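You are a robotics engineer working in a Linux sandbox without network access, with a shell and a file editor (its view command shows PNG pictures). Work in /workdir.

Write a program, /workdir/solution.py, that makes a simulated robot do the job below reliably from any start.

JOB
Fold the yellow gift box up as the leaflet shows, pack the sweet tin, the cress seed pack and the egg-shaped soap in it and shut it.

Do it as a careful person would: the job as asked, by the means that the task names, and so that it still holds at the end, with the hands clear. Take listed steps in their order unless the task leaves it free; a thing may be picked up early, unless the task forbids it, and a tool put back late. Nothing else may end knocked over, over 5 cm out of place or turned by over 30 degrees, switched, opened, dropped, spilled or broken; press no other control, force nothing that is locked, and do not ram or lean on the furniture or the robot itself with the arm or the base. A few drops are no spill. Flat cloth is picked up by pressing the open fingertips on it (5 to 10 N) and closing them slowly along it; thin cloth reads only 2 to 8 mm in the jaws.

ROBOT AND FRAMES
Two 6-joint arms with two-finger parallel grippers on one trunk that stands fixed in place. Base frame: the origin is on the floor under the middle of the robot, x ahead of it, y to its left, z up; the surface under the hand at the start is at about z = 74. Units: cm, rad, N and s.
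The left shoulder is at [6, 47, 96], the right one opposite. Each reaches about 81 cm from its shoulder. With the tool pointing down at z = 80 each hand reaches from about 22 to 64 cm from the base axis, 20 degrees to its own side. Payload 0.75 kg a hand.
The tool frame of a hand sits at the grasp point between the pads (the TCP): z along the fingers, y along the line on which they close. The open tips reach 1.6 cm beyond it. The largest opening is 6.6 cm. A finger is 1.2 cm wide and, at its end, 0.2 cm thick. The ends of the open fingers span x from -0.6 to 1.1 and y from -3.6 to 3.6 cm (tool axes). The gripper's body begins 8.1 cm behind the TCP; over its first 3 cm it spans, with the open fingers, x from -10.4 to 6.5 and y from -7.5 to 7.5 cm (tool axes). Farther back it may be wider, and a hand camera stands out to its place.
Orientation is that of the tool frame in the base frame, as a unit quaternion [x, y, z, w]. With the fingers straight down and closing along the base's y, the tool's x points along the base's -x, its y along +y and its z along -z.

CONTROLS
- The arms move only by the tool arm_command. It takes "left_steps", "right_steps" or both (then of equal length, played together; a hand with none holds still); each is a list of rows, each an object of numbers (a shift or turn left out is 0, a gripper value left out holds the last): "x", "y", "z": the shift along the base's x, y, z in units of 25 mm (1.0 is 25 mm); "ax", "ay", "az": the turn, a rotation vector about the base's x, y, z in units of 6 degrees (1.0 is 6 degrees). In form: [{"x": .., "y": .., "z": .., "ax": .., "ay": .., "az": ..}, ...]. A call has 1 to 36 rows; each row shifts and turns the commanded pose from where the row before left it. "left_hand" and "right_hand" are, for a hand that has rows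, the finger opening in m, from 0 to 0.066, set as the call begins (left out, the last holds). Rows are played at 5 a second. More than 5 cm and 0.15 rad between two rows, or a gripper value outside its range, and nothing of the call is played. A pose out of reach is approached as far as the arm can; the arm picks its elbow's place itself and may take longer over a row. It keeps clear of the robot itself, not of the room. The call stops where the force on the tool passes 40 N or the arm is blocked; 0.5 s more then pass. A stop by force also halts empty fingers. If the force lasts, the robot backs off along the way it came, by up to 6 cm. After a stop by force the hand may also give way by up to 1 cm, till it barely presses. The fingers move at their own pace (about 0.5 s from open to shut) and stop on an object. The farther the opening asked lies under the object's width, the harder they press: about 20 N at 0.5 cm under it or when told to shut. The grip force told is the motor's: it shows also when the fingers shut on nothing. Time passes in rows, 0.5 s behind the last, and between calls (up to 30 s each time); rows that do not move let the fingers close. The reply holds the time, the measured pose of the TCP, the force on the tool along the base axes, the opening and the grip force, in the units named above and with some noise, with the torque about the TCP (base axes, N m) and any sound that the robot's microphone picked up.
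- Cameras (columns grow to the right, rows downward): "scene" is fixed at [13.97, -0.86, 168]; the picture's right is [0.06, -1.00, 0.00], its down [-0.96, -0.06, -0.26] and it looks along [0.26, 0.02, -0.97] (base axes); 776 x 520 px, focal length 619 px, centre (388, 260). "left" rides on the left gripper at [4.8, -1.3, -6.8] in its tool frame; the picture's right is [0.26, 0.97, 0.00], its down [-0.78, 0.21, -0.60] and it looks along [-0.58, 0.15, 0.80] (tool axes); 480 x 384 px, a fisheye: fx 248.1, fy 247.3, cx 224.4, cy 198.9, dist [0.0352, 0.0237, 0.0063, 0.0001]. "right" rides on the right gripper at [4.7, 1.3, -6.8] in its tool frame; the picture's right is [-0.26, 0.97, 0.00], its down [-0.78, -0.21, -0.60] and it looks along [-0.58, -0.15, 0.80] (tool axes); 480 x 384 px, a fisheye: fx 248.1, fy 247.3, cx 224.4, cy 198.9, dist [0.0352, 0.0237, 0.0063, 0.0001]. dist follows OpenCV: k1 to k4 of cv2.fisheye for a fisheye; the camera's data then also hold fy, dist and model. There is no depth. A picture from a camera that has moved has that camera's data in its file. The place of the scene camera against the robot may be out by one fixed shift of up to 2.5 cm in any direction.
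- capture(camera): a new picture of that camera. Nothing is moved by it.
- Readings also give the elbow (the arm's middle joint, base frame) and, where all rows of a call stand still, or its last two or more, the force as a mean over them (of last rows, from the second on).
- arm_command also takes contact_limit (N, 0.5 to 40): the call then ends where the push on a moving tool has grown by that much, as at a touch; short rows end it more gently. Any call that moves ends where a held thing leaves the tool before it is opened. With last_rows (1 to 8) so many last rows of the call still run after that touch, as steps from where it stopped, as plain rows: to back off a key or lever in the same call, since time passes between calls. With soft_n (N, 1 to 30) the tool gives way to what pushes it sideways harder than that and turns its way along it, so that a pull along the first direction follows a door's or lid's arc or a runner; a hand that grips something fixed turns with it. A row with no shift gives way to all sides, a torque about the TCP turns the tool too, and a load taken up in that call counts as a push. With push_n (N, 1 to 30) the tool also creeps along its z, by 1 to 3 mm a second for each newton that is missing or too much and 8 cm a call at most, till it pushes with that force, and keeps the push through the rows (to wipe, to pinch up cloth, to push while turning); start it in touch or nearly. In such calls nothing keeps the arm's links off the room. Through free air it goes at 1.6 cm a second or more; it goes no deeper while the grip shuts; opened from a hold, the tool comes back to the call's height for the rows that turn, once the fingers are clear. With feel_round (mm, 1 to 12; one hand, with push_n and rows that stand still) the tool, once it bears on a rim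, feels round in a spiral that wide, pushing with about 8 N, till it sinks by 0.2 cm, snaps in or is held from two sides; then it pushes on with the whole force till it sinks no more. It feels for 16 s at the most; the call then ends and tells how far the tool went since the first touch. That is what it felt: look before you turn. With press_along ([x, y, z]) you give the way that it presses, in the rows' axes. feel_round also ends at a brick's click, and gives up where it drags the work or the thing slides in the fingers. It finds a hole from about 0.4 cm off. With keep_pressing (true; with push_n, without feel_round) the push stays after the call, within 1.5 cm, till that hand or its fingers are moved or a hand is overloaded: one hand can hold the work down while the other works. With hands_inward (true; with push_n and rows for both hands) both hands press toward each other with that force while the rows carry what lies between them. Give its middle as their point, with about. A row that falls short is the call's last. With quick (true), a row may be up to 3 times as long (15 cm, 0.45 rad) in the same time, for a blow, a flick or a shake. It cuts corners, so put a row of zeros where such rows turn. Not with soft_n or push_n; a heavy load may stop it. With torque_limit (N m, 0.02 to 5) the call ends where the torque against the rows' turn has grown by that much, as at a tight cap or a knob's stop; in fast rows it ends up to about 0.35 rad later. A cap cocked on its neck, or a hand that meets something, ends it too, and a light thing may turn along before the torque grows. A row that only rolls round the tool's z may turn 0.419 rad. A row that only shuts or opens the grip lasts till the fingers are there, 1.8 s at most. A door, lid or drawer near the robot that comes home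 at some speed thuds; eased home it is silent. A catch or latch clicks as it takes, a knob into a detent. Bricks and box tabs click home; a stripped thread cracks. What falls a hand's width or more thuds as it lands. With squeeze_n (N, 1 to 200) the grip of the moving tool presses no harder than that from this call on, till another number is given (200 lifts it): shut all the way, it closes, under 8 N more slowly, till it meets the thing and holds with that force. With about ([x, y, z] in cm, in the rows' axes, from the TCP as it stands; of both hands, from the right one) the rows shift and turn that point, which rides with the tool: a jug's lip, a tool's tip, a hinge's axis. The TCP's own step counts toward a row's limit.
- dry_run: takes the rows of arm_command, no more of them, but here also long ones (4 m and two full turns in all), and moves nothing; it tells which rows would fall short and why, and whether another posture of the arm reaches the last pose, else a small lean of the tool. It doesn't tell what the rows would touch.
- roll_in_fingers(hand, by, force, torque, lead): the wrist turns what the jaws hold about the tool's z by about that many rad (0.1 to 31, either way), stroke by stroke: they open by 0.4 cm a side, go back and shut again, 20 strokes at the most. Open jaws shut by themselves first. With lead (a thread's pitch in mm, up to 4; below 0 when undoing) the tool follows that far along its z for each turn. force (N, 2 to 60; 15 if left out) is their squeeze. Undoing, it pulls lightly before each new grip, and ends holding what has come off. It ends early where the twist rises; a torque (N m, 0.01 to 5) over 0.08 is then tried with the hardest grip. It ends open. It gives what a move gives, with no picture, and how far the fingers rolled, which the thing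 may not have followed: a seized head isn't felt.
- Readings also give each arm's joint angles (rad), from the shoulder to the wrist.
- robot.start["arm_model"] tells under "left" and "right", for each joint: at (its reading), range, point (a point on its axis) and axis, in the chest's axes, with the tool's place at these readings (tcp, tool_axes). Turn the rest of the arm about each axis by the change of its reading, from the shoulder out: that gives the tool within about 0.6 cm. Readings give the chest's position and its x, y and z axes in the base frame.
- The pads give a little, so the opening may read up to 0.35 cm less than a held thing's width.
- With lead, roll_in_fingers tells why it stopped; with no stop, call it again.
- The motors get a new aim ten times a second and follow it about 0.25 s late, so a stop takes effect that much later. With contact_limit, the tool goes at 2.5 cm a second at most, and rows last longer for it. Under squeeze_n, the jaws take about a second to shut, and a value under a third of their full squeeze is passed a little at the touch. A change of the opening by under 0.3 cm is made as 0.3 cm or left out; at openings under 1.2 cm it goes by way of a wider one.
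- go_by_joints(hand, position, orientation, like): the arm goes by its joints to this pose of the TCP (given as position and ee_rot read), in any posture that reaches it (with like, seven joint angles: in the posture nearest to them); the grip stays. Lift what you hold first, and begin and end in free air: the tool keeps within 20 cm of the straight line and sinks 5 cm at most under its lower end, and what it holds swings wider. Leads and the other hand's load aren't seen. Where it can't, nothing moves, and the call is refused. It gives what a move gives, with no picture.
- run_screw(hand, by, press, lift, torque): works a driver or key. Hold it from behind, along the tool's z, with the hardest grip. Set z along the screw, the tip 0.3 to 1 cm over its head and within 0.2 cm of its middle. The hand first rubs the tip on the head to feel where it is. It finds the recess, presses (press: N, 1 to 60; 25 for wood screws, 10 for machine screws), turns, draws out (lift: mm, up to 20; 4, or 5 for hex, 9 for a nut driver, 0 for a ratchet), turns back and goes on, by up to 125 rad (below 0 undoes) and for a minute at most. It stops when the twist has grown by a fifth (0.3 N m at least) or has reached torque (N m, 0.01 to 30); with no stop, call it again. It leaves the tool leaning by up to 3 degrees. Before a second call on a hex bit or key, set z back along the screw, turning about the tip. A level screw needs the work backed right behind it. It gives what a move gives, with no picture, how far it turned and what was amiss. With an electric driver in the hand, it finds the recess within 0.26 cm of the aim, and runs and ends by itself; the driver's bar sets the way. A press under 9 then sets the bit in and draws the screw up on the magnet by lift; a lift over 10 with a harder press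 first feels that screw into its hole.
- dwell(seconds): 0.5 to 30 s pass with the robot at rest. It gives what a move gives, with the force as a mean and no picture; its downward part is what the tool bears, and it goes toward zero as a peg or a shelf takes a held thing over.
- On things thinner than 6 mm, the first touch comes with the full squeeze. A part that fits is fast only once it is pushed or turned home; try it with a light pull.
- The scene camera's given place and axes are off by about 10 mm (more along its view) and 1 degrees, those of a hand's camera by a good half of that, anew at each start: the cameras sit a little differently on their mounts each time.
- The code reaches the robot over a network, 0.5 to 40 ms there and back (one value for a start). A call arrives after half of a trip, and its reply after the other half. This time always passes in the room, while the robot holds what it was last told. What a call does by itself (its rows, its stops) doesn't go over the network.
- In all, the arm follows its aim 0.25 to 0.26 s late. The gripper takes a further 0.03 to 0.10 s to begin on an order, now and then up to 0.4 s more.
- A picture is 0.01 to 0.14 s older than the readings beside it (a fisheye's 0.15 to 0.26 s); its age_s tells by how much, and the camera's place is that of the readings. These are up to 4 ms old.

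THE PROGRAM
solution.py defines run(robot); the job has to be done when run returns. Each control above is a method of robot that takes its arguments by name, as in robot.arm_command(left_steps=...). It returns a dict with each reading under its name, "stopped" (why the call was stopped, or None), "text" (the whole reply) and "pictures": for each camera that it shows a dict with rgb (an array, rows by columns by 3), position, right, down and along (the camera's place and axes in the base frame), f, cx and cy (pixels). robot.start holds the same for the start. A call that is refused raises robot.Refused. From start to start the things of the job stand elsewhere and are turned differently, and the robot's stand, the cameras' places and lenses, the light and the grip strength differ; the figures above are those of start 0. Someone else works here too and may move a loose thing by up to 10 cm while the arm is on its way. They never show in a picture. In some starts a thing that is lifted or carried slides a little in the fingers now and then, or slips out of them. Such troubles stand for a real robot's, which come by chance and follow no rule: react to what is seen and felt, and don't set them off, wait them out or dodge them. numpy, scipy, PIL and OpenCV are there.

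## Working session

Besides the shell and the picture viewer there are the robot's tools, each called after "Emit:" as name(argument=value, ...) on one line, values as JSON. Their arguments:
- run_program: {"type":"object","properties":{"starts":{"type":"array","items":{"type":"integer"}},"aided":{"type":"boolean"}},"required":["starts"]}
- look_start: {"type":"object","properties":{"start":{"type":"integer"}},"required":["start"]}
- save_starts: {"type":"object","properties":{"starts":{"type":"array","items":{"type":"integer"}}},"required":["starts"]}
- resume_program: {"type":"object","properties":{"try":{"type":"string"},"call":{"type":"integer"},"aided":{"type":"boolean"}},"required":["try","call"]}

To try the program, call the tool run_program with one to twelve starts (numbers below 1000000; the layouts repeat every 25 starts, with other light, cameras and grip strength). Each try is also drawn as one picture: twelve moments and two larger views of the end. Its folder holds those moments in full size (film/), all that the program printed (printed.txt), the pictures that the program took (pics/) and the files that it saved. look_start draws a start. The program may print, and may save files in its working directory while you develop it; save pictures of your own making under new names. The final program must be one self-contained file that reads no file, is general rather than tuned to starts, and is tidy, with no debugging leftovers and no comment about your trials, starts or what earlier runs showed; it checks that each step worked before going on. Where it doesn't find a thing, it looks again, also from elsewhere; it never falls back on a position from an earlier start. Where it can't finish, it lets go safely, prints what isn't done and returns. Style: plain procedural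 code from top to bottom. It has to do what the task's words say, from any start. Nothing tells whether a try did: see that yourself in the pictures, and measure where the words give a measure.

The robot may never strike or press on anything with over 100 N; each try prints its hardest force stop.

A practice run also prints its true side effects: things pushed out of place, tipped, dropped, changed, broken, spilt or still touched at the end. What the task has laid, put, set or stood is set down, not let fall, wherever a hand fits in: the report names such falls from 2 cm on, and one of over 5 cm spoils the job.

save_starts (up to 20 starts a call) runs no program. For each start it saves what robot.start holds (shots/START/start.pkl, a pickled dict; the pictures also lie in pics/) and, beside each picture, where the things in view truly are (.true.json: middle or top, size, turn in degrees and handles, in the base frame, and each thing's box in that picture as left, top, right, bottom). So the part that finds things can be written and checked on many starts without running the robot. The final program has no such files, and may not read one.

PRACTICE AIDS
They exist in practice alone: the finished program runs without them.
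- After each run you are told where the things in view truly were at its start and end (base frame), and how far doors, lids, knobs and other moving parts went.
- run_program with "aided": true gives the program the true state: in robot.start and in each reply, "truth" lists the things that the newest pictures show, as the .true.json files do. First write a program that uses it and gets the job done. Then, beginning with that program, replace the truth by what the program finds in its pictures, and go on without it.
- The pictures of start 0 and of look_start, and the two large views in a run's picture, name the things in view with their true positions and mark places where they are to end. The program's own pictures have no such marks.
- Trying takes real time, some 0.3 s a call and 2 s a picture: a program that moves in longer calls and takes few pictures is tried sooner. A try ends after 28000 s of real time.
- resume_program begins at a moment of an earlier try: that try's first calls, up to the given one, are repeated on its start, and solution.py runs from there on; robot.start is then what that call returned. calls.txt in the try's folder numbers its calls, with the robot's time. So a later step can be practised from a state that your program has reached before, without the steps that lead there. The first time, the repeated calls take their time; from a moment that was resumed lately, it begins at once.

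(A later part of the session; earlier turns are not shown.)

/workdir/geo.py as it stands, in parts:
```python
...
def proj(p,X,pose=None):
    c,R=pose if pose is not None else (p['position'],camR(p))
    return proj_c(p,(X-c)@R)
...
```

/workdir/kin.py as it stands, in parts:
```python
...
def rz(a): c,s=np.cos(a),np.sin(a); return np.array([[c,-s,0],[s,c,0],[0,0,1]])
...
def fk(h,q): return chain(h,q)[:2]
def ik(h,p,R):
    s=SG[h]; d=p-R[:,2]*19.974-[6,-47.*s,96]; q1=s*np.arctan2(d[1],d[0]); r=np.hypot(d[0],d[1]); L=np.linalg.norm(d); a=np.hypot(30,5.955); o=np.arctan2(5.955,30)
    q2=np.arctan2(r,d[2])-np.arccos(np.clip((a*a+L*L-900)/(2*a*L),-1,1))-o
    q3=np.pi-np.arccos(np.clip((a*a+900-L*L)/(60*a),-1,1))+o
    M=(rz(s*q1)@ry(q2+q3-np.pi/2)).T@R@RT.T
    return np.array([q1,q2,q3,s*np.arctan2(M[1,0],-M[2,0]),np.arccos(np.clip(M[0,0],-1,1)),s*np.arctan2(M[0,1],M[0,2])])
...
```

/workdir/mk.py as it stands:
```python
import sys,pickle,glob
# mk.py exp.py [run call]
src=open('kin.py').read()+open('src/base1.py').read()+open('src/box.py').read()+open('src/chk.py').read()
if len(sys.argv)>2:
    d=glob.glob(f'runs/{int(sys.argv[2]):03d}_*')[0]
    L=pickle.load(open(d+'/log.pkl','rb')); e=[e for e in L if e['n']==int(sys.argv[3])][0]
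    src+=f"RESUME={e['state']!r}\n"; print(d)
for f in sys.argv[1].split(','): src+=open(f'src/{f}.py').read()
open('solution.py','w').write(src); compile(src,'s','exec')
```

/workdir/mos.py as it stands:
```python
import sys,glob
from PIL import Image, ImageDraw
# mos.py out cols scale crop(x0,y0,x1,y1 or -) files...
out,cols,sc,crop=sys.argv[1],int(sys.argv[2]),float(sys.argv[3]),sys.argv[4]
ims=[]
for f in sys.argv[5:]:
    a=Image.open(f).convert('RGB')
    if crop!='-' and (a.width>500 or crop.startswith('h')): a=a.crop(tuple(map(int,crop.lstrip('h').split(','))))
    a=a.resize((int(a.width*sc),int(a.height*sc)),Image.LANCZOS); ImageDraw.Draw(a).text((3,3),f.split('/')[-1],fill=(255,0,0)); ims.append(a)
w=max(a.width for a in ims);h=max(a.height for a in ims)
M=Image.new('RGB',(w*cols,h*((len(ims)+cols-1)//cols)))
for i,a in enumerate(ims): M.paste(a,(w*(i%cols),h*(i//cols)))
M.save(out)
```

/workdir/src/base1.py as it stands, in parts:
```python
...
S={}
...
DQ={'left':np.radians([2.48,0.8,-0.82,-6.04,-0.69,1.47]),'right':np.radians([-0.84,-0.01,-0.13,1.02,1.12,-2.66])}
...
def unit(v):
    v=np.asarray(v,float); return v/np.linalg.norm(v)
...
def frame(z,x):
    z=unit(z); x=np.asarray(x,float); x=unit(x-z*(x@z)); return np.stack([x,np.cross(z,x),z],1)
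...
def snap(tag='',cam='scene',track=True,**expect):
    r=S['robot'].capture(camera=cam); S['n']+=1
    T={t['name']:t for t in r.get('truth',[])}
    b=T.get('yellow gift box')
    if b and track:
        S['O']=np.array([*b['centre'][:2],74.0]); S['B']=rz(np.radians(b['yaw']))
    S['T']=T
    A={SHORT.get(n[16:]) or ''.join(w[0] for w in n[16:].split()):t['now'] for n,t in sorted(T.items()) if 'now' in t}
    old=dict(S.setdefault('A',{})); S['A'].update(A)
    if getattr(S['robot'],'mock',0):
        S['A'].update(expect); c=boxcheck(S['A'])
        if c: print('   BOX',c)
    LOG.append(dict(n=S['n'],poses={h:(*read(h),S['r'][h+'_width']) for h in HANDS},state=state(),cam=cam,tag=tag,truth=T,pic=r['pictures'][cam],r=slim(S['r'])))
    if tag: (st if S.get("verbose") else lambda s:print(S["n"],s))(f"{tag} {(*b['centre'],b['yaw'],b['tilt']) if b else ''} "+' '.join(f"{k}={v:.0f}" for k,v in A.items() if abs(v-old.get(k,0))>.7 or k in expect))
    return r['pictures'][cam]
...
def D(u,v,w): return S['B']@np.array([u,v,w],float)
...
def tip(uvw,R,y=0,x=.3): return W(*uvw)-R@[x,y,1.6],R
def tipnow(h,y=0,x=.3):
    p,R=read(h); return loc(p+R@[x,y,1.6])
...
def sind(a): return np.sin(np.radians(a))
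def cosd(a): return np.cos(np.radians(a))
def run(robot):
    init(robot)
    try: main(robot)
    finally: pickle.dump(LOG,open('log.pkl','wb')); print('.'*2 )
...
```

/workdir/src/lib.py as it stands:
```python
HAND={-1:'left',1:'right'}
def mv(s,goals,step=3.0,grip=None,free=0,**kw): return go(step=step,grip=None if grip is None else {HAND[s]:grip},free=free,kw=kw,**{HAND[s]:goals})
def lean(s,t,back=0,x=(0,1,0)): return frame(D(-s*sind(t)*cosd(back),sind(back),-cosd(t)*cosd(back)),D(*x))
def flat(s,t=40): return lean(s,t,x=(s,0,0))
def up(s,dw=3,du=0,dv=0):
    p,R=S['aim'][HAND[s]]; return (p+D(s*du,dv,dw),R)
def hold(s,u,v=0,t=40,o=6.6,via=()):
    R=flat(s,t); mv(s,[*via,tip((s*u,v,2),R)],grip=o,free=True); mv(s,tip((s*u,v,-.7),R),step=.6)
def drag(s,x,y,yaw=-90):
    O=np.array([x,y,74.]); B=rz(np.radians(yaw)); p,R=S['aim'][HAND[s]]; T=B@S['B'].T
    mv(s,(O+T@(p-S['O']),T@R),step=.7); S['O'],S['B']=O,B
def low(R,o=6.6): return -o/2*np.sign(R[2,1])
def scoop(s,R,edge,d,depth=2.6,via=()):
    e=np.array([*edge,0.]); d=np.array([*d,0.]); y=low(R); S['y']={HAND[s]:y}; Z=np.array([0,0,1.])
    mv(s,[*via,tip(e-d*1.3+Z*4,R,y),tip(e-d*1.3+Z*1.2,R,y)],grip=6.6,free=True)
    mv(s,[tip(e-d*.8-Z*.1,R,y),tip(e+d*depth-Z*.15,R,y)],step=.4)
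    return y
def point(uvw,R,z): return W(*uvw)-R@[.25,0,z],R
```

View /workdir/pics/v.png

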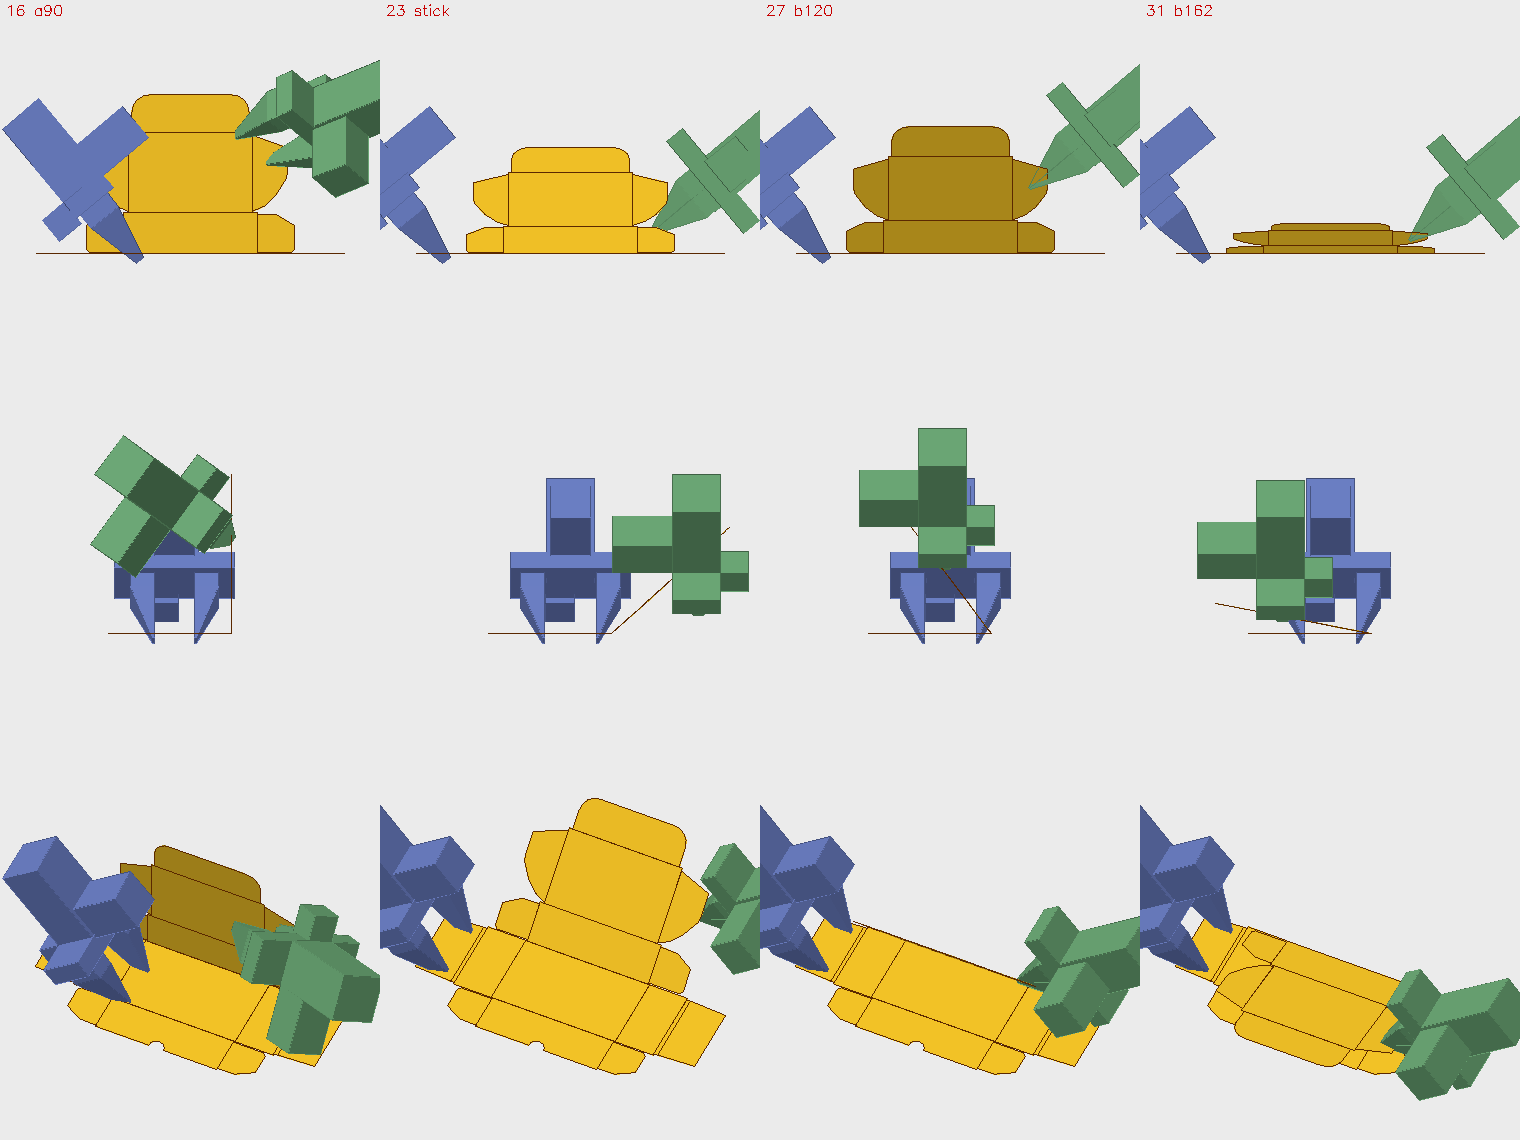

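Emit:
run_program(starts=[17], aided=true)

```text
start 17: the program ran to its end; ended at 55 s after 33 calls; force stops 0; side effects: gift box left inner is still touched; picture: runs/013_start17/film.png
truly, at the start (base frame, cm): yellow gift box middle [36.4, -0.5, 74.1], turned -85.0 degrees; sweet tin middle [39.4, 26.7, 74.9], turned -29.0 degrees; yellow gift box inside top [36.8, -0.5, 74.2], turned -85.0 degrees; cress seed pack middle [31.3, 20.9, 74.9], turned 175.0 degrees; egg-shaped soap middle [64.7, -22.3, 74.9], turned 48.0 degrees; yellow gift box left inner wall middle [34.9, 16.2, 74.1], turned to -0.0 degrees (shut 90.0, open 0.0); yellow gift box left wall top middle [35.1, 13.5, 74.1], turned to -0.0 degrees (shut 90.0, open 0.0); yellow gift box left outer wall middle [35.4, 10.7, 74.1], turned to -0.0 degrees (shut 90.0, open 0.0); yellow gift box left front ear middle [27.9, 9.3, 74.1], turned to -0.0 degrees (shut 90.0, open 0.0); yellow gift box left back ear middle [42.9, 10.7, 74.1], turned to 0.0 degrees (shut 90.0, open 0.0); yellow gift box right front ear middle [29.8, -11.7, 74.1], turned to -0.0 degrees (shut 90.0, open 0.0); yellow gift box front wall middle [28.7, -1.2, 74.1], turned to 0.0 degrees (shut 90.0, open 0.0); yellow gift box right outer wall middle [37.4, -11.6, 74.1], turned to -0.0 degrees (shut 90.0, open 0.0); yellow gift box right wall top middle [37.6, -14.5, 74.1], turned to -0.0 degrees (shut 90.0, open 0.0); yellow gift box right inner wall middle [37.9, -17.2, 74.1], turned to -0.0 degrees (shut 90.0, open 0.0); yellow gift box left lid wing middle [50.9, 10.5, 74.1], turned to 0.0 degrees (shut 90.0, open 0.0)
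truly, at the end (base frame, cm): yellow gift box middle [39.0, -3.8, 74.1], turned -84.0 degrees; sweet tin middle [39.4, 26.7, 74.9], turned -29.0 degrees; yellow gift box inside top [39.4, -3.7, 74.2], turned -84.0 degrees; cress seed pack middle [31.3, 20.9, 74.9], turned 175.0 degrees; egg-shaped soap middle [64.7, -22.3, 74.9], turned 48.0 degrees; yellow gift box left inner wall middle [37.3, 12.9, 74.1], turned to 0.9 degrees (shut 90.0, open 0.0); yellow gift box left wall top middle [37.6, 10.2, 74.1], turned to -0.7 degrees (shut 90.0, open 0.0); yellow gift box left outer wall middle [37.9, 7.4, 74.1], turned to -0.1 degrees (shut 90.0, open 0.0); yellow gift box left back ear middle [45.4, 7.5, 74.1], turned to 0.0 degrees (shut 90.0, open 0.0); yellow gift box left front ear middle [30.4, 5.9, 74.1], turned to 0.1 degrees (shut 90.0, open 0.0); yellow gift box right back ear middle [47.6, -13.5, 74.1], turned to 0.5 degrees (shut 90.0, open 0.0); yellow gift box right inner wall middle [40.8, -20.5, 74.1], turned to -0.1 degrees (shut 90.0, open 0.0); yellow gift box right lid wing middle [55.4, -11.8, 74.1], turned to 0.0 degrees (shut 90.0, open 0.0); yellow gift box right wall top middle [40.5, -17.7, 74.1], turned to -0.1 degrees (shut 90.0, open 0.0); yellow gift box right outer wall middle [40.2, -14.9, 74.1], turned to 0.1 degrees (shut 90.0, open 0.0); yellow gift box left lid wing middle [53.4, 7.4, 74.1], turned to 0.1 degrees (shut 90.0, open 0.0)
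truly, parts that move: yellow gift box left inner wall turns from 90 (shut) to 0 (open) degrees: -0 at the start, -0 to 0.9 on the way, 0.9 at the end; yellow gift box left wall top turns from 90 (shut) to 0 (open) degrees: -0 at the start, -0.7 to -0 on the way, -0.7 at the end; yellow gift box left outer wall turns from 90 (shut) to 0 (open) degrees: -0 at the start, -0.1 to -0 on the way, -0.1 at the end; yellow gift box left front ear turns from 90 (shut) to 0 (open) degrees: -0 at the start, -0 to 0.1 on the way, 0.1 at the end; yellow gift box left back ear turns from 90 (shut) to 0 (open) degrees: 0 at the start, 0 to 0 on the way, 0 at the end; yellow gift box right front ear turns from 90 (shut) to 0 (open) degrees: -0 at the start, -0 to -0 on the way, -0 at the end; yellow gift box front wall turns from 90 (shut) to 0 (open) degrees: 0 at the start, 0 to 0.4 on the way, 0.3 at the end; yellow gift box right outer wall turns from 90 (shut) to 0 (open) degrees: -0 at the start, -0 to 0.3 on the way, 0.1 at the end
2 a (36.4, -0.5, 74.1, -85.0, 0) 
6 dragged (38.3, -3.3, 74.1, -87.0, 0) 
10 in (38.7, -3.3, 74.1, -85.0, 0) 
12 a15 (38.7, -3.3, 74.1, -85.0, 0) B=-0
14 a45 (38.7, -3.3, 74.1, -85.0, 0) B=-0
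   BOX ['lrail-llw:-0.7']
16 a90 (38.7, -3.3, 74.1, -85.0, 0) B=-0
18 out (38.7, -3.3, 74.1, -85.0, 0) B=-0
21 held (38.9, -3.7, 74.1, -84.0, 0) liw=1
23 stick (39.0, -3.7, 74.1, -84.0, 0) B=-0
25 b83 (39.0, -3.7, 74.1, -84.0, 0) B=-0
27 b120 (39.0, -3.7, 74.1, -84.0, 0) 
29 b145 (39.0, -3.8, 74.1, -84.0, 0) 
31 b162 (39.0, -3.8, 74.1, -84.0, 0) 
33 rest (39.0, -3.8, 74.1, -84.0, 0) 
..
```

```bash
cd /workdir && sed -i 's/getattr(S\[.robot.\],.mock.,0)/type(S["robot"]).__name__=="R"/' src/base1.py && ls runs/013_start17/pics | head -20 && python3 mos.py pics/a.png 3 1 200,100,680,484 runs/013_start17/pics/010_right.png runs/013_start17/pics/006_scene.png runs/013_start17/pics/012_scene.png
```

```text
000_left.json
000_left.png
000_right.json
000_right.png
000_scene.json
000_scene.png
002_scene.json
002_scene.png
007_scene.json
007_scene.png
013_right.json
013_right.png
015_scene.json
015_scene.png
017_scene.json
017_scene.png
019_scene.json
019_scene.png
021_scene.json
021_scene.pngTraceback (most recent call last):
  File "/workdir/mos.py", line 7, in <module>
    a=Image.open(f).convert('RGB')
      ~~~~~~~~~~^^^
    fp = builtins.open(filename, "rb")
FileNotFoundError: [Errno 2] No such file or directory: 'runs/013_start17/pics/010_right.png'
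```

View /workdir/pics/a.png

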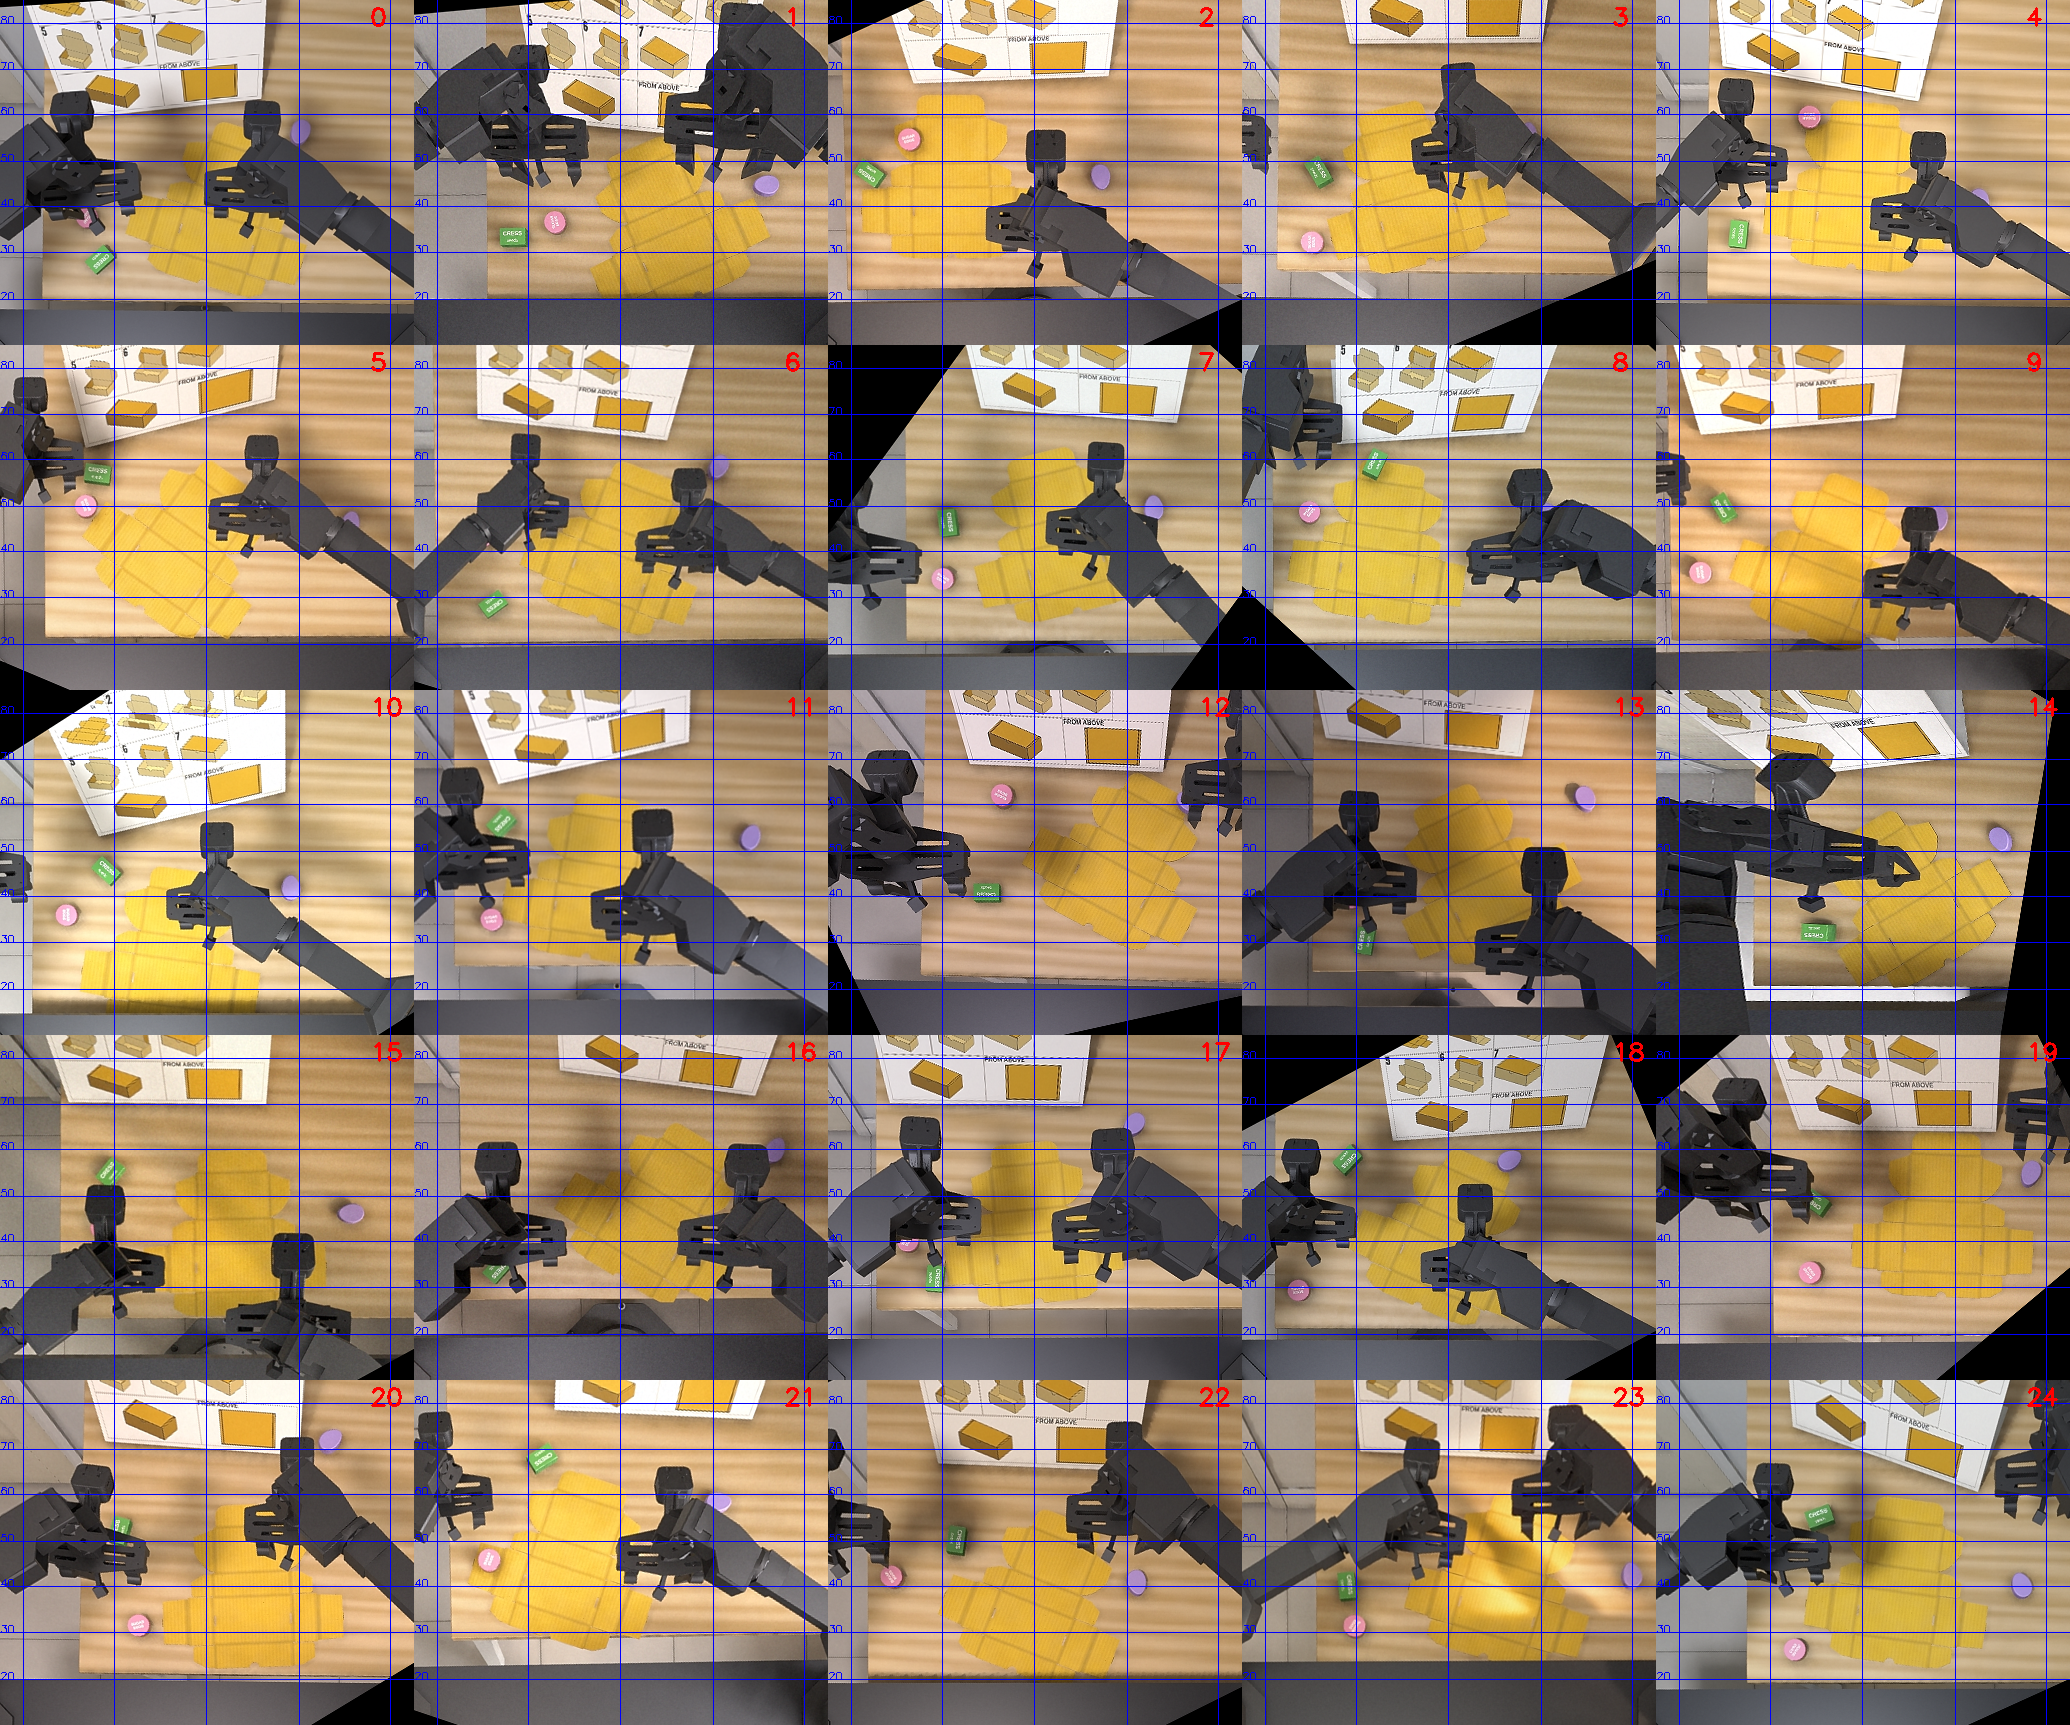

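```bash
cd /workdir && cat > pic.py <<'EOF'
# pic.py run cols scale n|tag ... -> pics/a.png (scene pictures are cropped round the box)
import sys,pickle,glob,cv2,os,numpy as np
from geo import proj
if os.path.exists('pics/a.png'): os.remove('pics/a.png')
L=pickle.load(open(glob.glob(f'runs/{int(sys.argv[1]):03d}_*')[0]+'/log.pkl','rb')); cols=int(sys.argv[2]); sc=float(sys.argv[3]); ims=[]
for n in sys.argv[4:]:
    e=[e for e in L if 'pic' in e and (str(e['n'])==n or e.get('tag')==n)][0]; im=e['pic']['rgb']
    if e['cam']=='scene':
        c=proj(e['pic'],pickle.loads(e['state'])['O']+[3,0,0]); im=cv2.getRectSubPix(im,(300,240),tuple(map(float,c)))
    im=cv2.resize(im,(int(480*sc),int(384*sc)),interpolation=cv2.INTER_CUBIC); cv2.putText(im,f"{e['n']} {e['tag']}",(3,14),0,.5,(255,0,0)); ims.append(im)
ims+=[ims[0]*0]*(-len(ims)%cols)
cv2.imwrite('pics/a.png',np.vstack([np.hstack(ims[i:i+cols]) for i in range(0,len(ims),cols)])[...,::-1])
EOF
cat > tips.py <<'EOF'
# tips.py run n1 n2.. : true tips of both fingers in box frame and force
import sys,pickle,glob,numpy as np
np.set_printoptions(precision=2,suppress=True,linewidth=200)
L=pickle.load(open(glob.glob(f'runs/{int(sys.argv[1]):03d}_*')[0]+'/log.pkl','rb'))
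for n in sys.argv[3:]:
    e=[e for e in L if (str(e['n'])==n or e.get('tag')==n)][0]; S=pickle.loads(e['state']); h={'l':'left','r':'right'}[sys.argv[2]]; p,R,o=e['poses'][h]
    print(e['n'],e.get('tag',''),*[(p+R@[.3,y,1.6]-S['O'])@S['B'] for y in(-o/2,o/2)],'err',(p-S['aim'][h][0])@S['B'],'z',R[:,2]@S['B'],'x',R[:,0]@S['B'],'F',np.round(S['r'][h+'_wrist_force']@S['B']))
EOF
python3 pic.py 13 3 1 6 10 12; python3 tips.py 13 r 8 9 11; python3 tips.py 13 l 4 5 9; head -14 runs/013_start17/calls.txt | cut -c1-150; cat runs/011_start17/printed.txt | cut -c1-170 | tail -32
```

```text
8  [ 9.67 16.48  6.89] [13.44 16.54  1.49] err [ 0.05 -0.29  0.28] z [-0.82 -0.   -0.57] x [-0.01  1.    0.01] F [  4. -12.   5.]
9  [ 6.11 17.3   5.72] [ 9.85 17.3   0.29] err [0.37 0.48 0.44] z [-0.82  0.01 -0.57] x [0.01 1.   0.01] F [  6. -13.   6.]
11  [ 5.83 15.77  8.14] [ 9.6  16.45  2.78] err [ 0.11  0.05 -0.25] z [-0.82  0.12 -0.56] x [0.04 0.99 0.15] F [-4. 15. -7.]
4  [-5.51 -4.43  0.53] [-5.47  0.61  0.54] err [0.76 0.09 1.2 ] z [ 0.67 -0.   -0.74] x [-0.74  0.01 -0.67] F [-10.  -8.  16.]
5  [-3.24 -2.65  0.51] [-2.77  2.36  0.52] err [ 0.77 -0.07  1.19] z [ 0.66 -0.06 -0.75] x [-0.74  0.07 -0.66] F [ -9. -10.  16.]
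9  [-5.86 -4.32  0.54] [-5.59  0.71  0.55] err [0.94 0.15 1.22] z [ 0.67 -0.03 -0.74] x [-0.74  0.04 -0.67] F [-6. -5. 15.]
1 2.2 s arm_command
2 2.2 s capture
3 7.5 s arm_command
4 9.3 s arm_command
5 10.8 s arm_command
6 10.8 s capture
7 18.7 s arm_command
8 25.1 s arm_command
9 28.2 s arm_command
10 28.2 s capture
11 30.0 s arm_command
12 30.0 s capture
13 31.8 s arm_command
14 31.9 s capture
26 up1 (40.9, -1.1, 74.1, -85.0, 0) row=2 | l [-2.97  0.19  0.42] F[-9 -7 20] w6.59 | r [19.19  3.46  0.37] F[11  0 -5] w6.59
28 up1.4 (40.9, -1.1, 74.1, -85.0, 0) row=4 | l [-2.98  0.2   0.42] F[-8 -7 19] w6.59 | r [19.15  3.48  0.6 ] F[12  1 -6] w6.59
30 up2 (40.9, -1.0, 74.1, -85.0, 0) riw=8 rwt=7 | l [-2.99  0.21  0.42] F[-9 -6 19] w6.59 | r [19.    3.6   1.24] F[12  1 -5] w6.59
32 out (40.9, -1.0, 74.1, -84.0, 0) row=1 | l [-2.82 -0.05  0.43] F[-9 -7 18] w6.59 | r [19.25  0.94  3.61] F[-7 10 -4] w6.59
36 held 12 (41.0, -1.0, 74.1, -84.0, 0)  | l [-3.01  0.2   0.45] F[-4 -4 16] w6.59 | r [19.32  0.79  3.61] F[-6 10 -4] w6.59
40 in (41.1, -0.9, 74.1, -83.0, 0)  | l [-3.04  0.32  0.43] F[-5 -3 16] w6.59 | r [19.29  3.34 -0.06] F[ 14 -10   5] w6.59
42 up0.2 (41.1, -0.9, 74.1, -83.0, 0)  | l [-3.04  0.32  0.43] F[-5 -3 17] w6.59 | r [19.29  3.32 -0.03] F[10  0 -3] w6.59
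44 up0.5 (41.2, -0.9, 74.1, -83.0, 0) row=1 | l [-3.05  0.33  0.43] F[-5 -4 17] w6.59 | r [19.27  3.33  0.14] F[ 4 10 -6] w6.59
46 up0.7 (41.2, -0.9, 74.1, -83.0, 0) row=2 | l [-3.06  0.34  0.44] F[-5 -4 16] w6.59 | r [19.23  3.39  0.3 ] F[ 6  7 -6] w6.59
48 up1 (41.2, -0.9, 74.1, -83.0, 0) riw=4 rwt=3 | l [-3.05  0.35  0.44] F[-5 -4 16] w6.59 | r [19.19  3.43  0.7 ] F[ 5  6 -6] w6.59
50 up1.4 (41.2, -0.9, 74.1, -83.0, 0) riw=1 rwt=1 | l [-3.05  0.37  0.44] F[-4 -4 16] w6.59 | r [16.22  1.96  1.12] F[ 1  0 -5] w6.59
52 out (41.2, -0.9, 74.1, -83.0, 0) riw=1 rwt=1 | l [-2.96  0.21  0.44] F[-5 -3 16] w6.59 | r [19.17  1.61  3.98] F[-6 10 -4] w6.59
56 held 40 (41.2, -0.9, 74.1, -83.0, 0) riw=1 rwt=1 | l [-2.98  0.33  0.45] F[-1  0 15] w6.59 | r [19.25  1.48  4.  ] F[-5  8 -4] w6.59
60 in (41.3, -0.9, 74.1, -83.0, 0) riw=4 row=4 rwt=4 | l [-2.99  0.36  0.43] F[-3 -1 15] w6.59 | r [17.91  2.76  0.03] F[ 5 -8  3] w6.59
62 up0.2 (41.3, -0.9, 74.1, -83.0, 0) riw=4 row=8 rwt=4 | l [-2.99  0.37  0.44] F[-2 -1 13] w6.59 | r [17.08  2.22  0.09] F[ 1 -1 -6] w6.59
64 up0.5 (41.3, -0.9, 74.1, -83.0, 0) riw=5 row=9 rwt=5 | l [-2.99  0.37  0.44] F[-1 -1 13] w6.59 | r [16.87  2.2   0.34] F[ 2 -2 -7] w6.59
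66 up0.7 (41.3, -0.9, 74.1, -83.0, 0) riw=5 row=10 rwt=6 | l [-2.98  0.36  0.44] F[-2 -1 13] w6.59 | r [16.73  2.26  0.62] F[ 0  1 -7] w6.59
68 up1 (41.3, -0.9, 74.1, -83.0, 0) riw=5 row=12 rwt=6 | l [-2.98  0.36  0.44] F[-2 -1 13] w6.59 | r [16.67  2.25  0.89] F[ 2  0 -7] w6.59
70 up1.4 (41.3, -0.9, 74.1, -83.0, 0) riw=6 row=13 rwt=7 | l [-2.98  0.37  0.44] F[-3 -1 14] w6.59 | r [16.51  2.27  1.34] F[ 0  1 -7] w6.59
72 up2 (41.3, -0.9, 74.1, -83.0, 0) riw=8 row=14 rwt=9 | l [-2.97  0.38  0.45] F[-2 -1 14] w6.59 | r [16.21  2.26  1.82] F[ 1 -1 -7] w6.59
74 out (41.3, -0.9, 74.1, -83.0, 0) row=1 | l [-2.98  0.28  0.45] F[-2 -1 13] w6.59 | r [18.93  2.14  4.02] F[-4 10 -6] w6.59
78 held 58 (41.3, -0.8, 74.1, -83.0, 0) row=1 | l [-2.78  0.1   0.45] F[-7 -4 15] w6.59 | r [19.09  2.05  4.05] F[-3 10 -5] w6.59
82 in (41.3, -0.9, 74.1, -83.0, 0) riw=1 row=4 | l [-2.75  0.14  0.44] F[-5 -5 14] w6.59 | r [18.19  3.03  0.08] F[ 9 -8  8] w6.57
84 up0.2 (41.3, -0.9, 74.1, -83.0, 0) riw=2 row=7 rwt=2 | l [-2.74  0.14  0.45] F[-7 -4 15] w6.59 | r [16.68  2.34  0.14] F[-1  8 -8] w6.59
86 up0.5 (41.4, -0.9, 74.1, -83.0, 0) riw=2 row=8 rwt=2 | l [-2.73  0.17  0.45] F[-6 -4 15] w6.59 | r [16.67  2.39  0.34] F[-1  9 -9] w6.59
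88 up0.7 (41.4, -0.9, 74.1, -83.0, 0) riw=2 row=9 rwt=3 | l [-2.73  0.17  0.45] F[-6 -4 14] w6.59 | r [16.64  2.39  0.6 ] F[-1  9 -8] w6.59
90 up1 (41.4, -0.9, 74.1, -83.0, 0) riw=3 row=9 rwt=3 | l [-2.73  0.17  0.45] F[-5 -5 15] w6.59 | r [16.6   2.28  0.85] F[ 0  9 -8] w6.59
92 up1.4 (41.4, -0.9, 74.1, -83.0, 0) riw=3 row=10 rwt=4 | l [-2.71  0.18  0.45] F[-5 -5 15] w6.59 | r [16.4   2.18  1.14] F[-1 10 -9] w6.59
94 up2 (41.4, -0.9, 74.1, -83.0, 0) riw=5 row=13 rwt=5 | l [-2.71  0.18  0.45] F[-4 -3 15] w6.59 | r [16.06  2.14  1.67] F[-1 10 -8] w6.59
96 out (41.4, -0.9, 74.1, -83.0, 0) riw=5 row=15 rwt=6 | l [-2.81  0.09  0.45] F[-6 -4 15] w6.59 | r [18.72  1.92  3.61] F[-1  9 -8] w6.59
98 out (41.4, -0.9, 74.1, -83.0, 0) row=1 | l [-2.81  0.09  0.45] F[-5 -5 14] w6.59 | r [22.77  2.18  3.76] F[-2 11 -7] w6.59
..
```

View /workdir/pics/a.png

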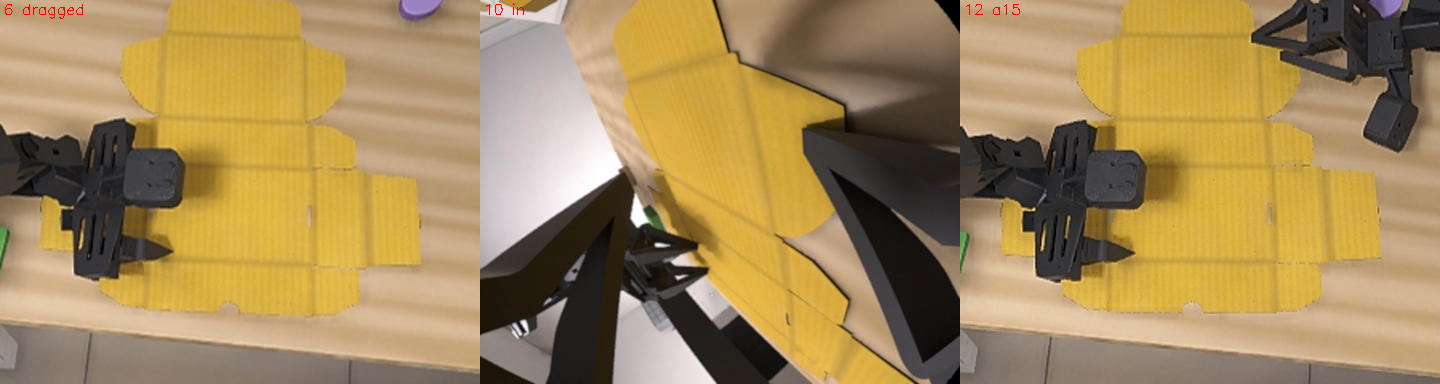

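```bash
cd /workdir && cat >> src/lib.py <<'EOF'
def turned(axis,deg,R): return Rot.from_rotvec(D(*axis)*np.radians(deg)).as_matrix()@R
def pry(s,edge,d,n,L,x,A=45,tilt=6,side=0,pre=1.3,press=.35,via=(),step=.5,roll=0,tag='pry',**expect):
    e=np.array([*edge,0.]); d=unit([*d,0.]); n=np.array([*n,0.]); Z=np.array([0,0,1.])
    R=turned(d,side,frame(D(*(d*sind(tilt)-Z*cosd(tilt))),D(*(np.array(x)-d*(d@x))))); y=low(R); S['y']={HAND[s]:y}
    cx=.3-(.6*np.sign(R[2,0]) if side else 0)
    mv(s,[*via,tip(e-d*.9+Z*4,R,y,cx),tip(e-d*.9+Z*1,R,y,cx)],grip=6.6,free=True)
    mv(s,[tip(e-d*.8-Z*press,R,y,cx),tip(e+d*pre-Z*press,R,y,cx)],step=.4); print('   at edge',tipnow(HAND[s],y,cx)-e)
    mv(s,[tip(e-n*L+Rot.from_rotvec(np.cross(n,Z)*np.radians(a)).apply(n*L+d*pre),turned(np.cross(n,Z),a*roll,R),y,cx) for a in np.linspace(0,A,7)[1:]],step=step)
    print('   lifted',tipnow(HAND[s],y,cx)-e); snap(tag,cam=HAND[s],track=0,**expect)
    p,R=S['aim'][HAND[s]]; mv(s,[(p+D(*(-d*3+Z*1.5)),R),(p+D(*(-d*3+Z*5)),R)]); snap(tag+' rest',cam=HAND[s])
EOF
cat > src/f2.py <<'EOF'
def main(robot):
    hold(-1,5.5,0,via=[up(-1)]); drag(-1,33,-4); snap('dragged')
    pry(1,(19.27,2.6),(-1,0),(1,0),10.7,(0,-1,0),A=30,tag='side',row=30); snap()
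    pry(1,(9.6,19.25),(-.34,-.94),(0,1),14.1,(1,0,0),A=30,side=-20,step=1,tag='back',B=30); snap('b')
    drag(-1,38,-4); snap('dragged')
    pry(1,(2.5,-10.21),(0,1),(0,-1),5.1,(-1,0,0),A=60,tag='front',F=60,via=[up(1,4,6),tip((18,-6,12),lean(1,0,x=(-1,0,0)))]); snap('f')
EOF
cat > mock.py <<'EOF'
import numpy as np, solution as M, builtins
from scipy.spatial.transform import Rotation as Rot
class R:
    Refused=RuntimeError
    def __init__(s): s.start=s.reply({'left':(np.array([32.,13,102]),M.DOWN),'right':(np.array([33.,-10,99]),M.DOWN)})
    def reply(s,P=None):
        r=dict(text='',stopped=None,time=0)
        for h in M.HANDS:
            p,Q=P[h] if P else M.fk(h,M.ik(h,*M.S['aim'][h])-M.DQ[h])
            r.update({h+'_position':p,h+'_ee_rot':Rot.from_matrix(Q).as_quat(),h+'_wrist_force':np.zeros(3),h+'_width':6.6 if P else M.S['open'][h]})
        return r
    def arm_command(s,**k): return s.reply()
    def dwell(s,**k): return s.reply()
    def capture(s,camera):
        if 'O' not in M.S: M.S['O']=np.array([35.,-1,74]); M.S['B']=M.rz(np.radians(-86))
        return dict(pictures={camera:None})
M.print=lambda *a:builtins.print(*a) if 'CHK' in str(a[0]) or 'BOX' in str(a[0]) else None
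M.run(R())
EOF
sed -i "s/print('   BOX',c)/print('   BOX',tag,c)/" src/base1.py
python3 mk.py lib,f2 13 6 && python3 mock.py
```

```text
runs/013_start17
   CHK 29 {'hands': (1.8, 'ld405', 'rcube')}
   CHK 30 {'hands': (0.5, 'rcube', 'ld405')}
   CHK 32 {'hands': (0.7, 'ld405', 'rcube')}
```

Emit:
resume_program(try="013_start17", call=6, aided=true)

```text
start 17: the program ran to its end; ended at 53 s after 28 calls; force stops 1, the hardest at 40 N; side effects: gift box is still touched; picture: runs/014_start17/film.png
truly, at the start (base frame, cm): yellow gift box middle [36.4, -0.5, 74.1], turned -85.0 degrees; sweet tin middle [39.4, 26.7, 74.9], turned -29.0 degrees; yellow gift box inside top [36.8, -0.5, 74.2], turned -85.0 degrees; cress seed pack middle [31.3, 20.9, 74.9], turned 175.0 degrees; egg-shaped soap middle [64.7, -22.3, 74.9], turned 48.0 degrees; yellow gift box left inner wall middle [34.9, 16.2, 74.1], turned to -0.0 degrees (shut 90.0, open 0.0); yellow gift box left wall top middle [35.1, 13.5, 74.1], turned to -0.0 degrees (shut 90.0, open 0.0); yellow gift box left outer wall middle [35.4, 10.7, 74.1], turned to -0.0 degrees (shut 90.0, open 0.0); yellow gift box left front ear middle [27.9, 9.3, 74.1], turned to -0.0 degrees (shut 90.0, open 0.0); yellow gift box left back ear middle [42.9, 10.7, 74.1], turned to 0.0 degrees (shut 90.0, open 0.0); yellow gift box right front ear middle [29.8, -11.7, 74.1], turned to -0.0 degrees (shut 90.0, open 0.0); yellow gift box front wall middle [28.7, -1.2, 74.1], turned to 0.0 degrees (shut 90.0, open 0.0); yellow gift box right outer wall middle [37.4, -11.6, 74.1], turned to -0.0 degrees (shut 90.0, open 0.0); yellow gift box right wall top middle [37.6, -14.5, 74.1], turned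 to -0.0 degrees (shut 90.0, open 0.0); yellow gift box right inner wall middle [37.9, -17.2, 74.1], turned to -0.0 degrees (shut 90.0, open 0.0); yellow gift box left lid wing middle [50.9, 10.5, 74.1], turned to 0.0 degrees (shut 90.0, open 0.0)
truly, at the end (base frame, cm): yellow gift box middle [36.4, -4.9, 74.1], turned -88.0 degrees; sweet tin middle [39.4, 26.7, 74.9], turned -29.0 degrees; yellow gift box inside top [36.8, -4.9, 74.2], turned -88.0 degrees; cress seed pack middle [31.3, 20.9, 74.9], turned 175.0 degrees; egg-shaped soap middle [64.7, -22.3, 74.9], turned 48.0 degrees; yellow gift box left outer wall middle [36.0, 6.3, 74.1], turned to 0.0 degrees (shut 90.0, open 0.0); yellow gift box left wall top middle [35.8, 9.1, 74.1], turned to -0.0 degrees (shut 90.0, open 0.0); yellow gift box left front ear middle [28.5, 5.3, 74.1], turned to 0.2 degrees (shut 90.0, open 0.0); yellow gift box left back ear middle [43.5, 5.9, 74.1], turned to 0.2 degrees (shut 90.0, open 0.0); yellow gift box front wall middle [28.8, -5.2, 74.1], turned to 0.4 degrees (shut 90.0, open 0.0); yellow gift box back wall middle [44.1, -4.6, 74.1], turned to -0.0 degrees (shut 90.0, open 0.0); yellow gift box left inner wall middle [35.7, 11.9, 74.1], turned to -0.0 degrees (shut 90.0, open 0.0); yellow gift box right front ear middle [29.3, -15.8, 74.1], turned to 0.4 degrees (shut 90.0, open 0.0); yellow gift box right outer wall middle [36.9, -16.1, 74.1], turned to 0.3 degrees (shut 90.0, open 0.0); yellow gift box left lid wing middle [51.5, 5.3, 74.1], turned to 0.1 degrees (shut 90.0, open 0.0); yellow gift box lid middle [51.7, -4.3, 74.1], turned to 0.0 degrees (shut 90.0, open 0.0)
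truly, parts that move: yellow gift box left inner wall turns from 90 (shut) to 0 (open) degrees: -0 at the start, -0 to -0 on the way, -0 at the end; yellow gift box left wall top turns from 90 (shut) to 0 (open) degrees: -0 at the start, -0 to -0 on the way, -0 at the end; yellow gift box left outer wall turns from 90 (shut) to 0 (open) degrees: -0 at the start, -0 to 0.1 on the way, 0 at the end; yellow gift box left front ear turns from 90 (shut) to 0 (open) degrees: -0 at the start, -0 to 0.2 on the way, 0.2 at the end; yellow gift box left back ear turns from 90 (shut) to 0 (open) degrees: 0 at the start, 0 to 0.2 on the way, 0.2 at the end; yellow gift box right front ear turns from 90 (shut) to 0 (open) degrees: -0 at the start, -0 to 0.4 on the way, 0.4 at the end; yellow gift box front wall turns from 90 (shut) to 0 (open) degrees: 0 at the start, 0 to 0.4 on the way, 0.4 at the end; yellow gift box right outer wall turns from 90 (shut) to 0 (open) degrees: -0 at the start, -0 to 0.3 on the way, 0.3 at the end
10 dragged (35.4, -3.8, 74.1, -84.0, 0) 
   at edge [ 0.8  -0.18 -0.07]
   lifted [-2.54  0.03  4.53]
14 side (35.2, -3.6, 74.1, -83.0, 0) row=0
16 side rest (35.2, -3.6, 74.1, -83.0, 0) 
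   at edge [ 0.23 -0.33 -0.04]
   lifted [-0.28 -2.83  5.97]
21 back (34.8, -3.8, 74.1, -84.0, 0) B=-0
23 back rest (34.8, -3.8, 74.1, -84.0, 0) 
24 b (34.8, -3.8, 74.1, -84.0, 0) 
26 dragged (36.2, -4.9, 74.1, -88.0, 0) 
  >> 29 ['stops so far: 1, the hardest at 40 N', 'stopped in row 10 (right hand): the force on the tool passed its limit at 40 N (the readings are from after the stop); the commanded pose is now the measured one']
   at edge [ 0.33 -1.17 -0.13]
  >> 30 ['stops so far: 1, the hardest at 40 N']
   lifted [0.06 3.12 3.08]
31 front (36.4, -4.9, 74.1, -88.0, 0) F=0
  >> 32 ['stops so far: 1, the hardest at 40 N']
33 front rest (36.4, -4.9, 74.1, -88.0, 0) 
34 f (36.4, -4.9, 74.1, -88.0, 0) 
..
```

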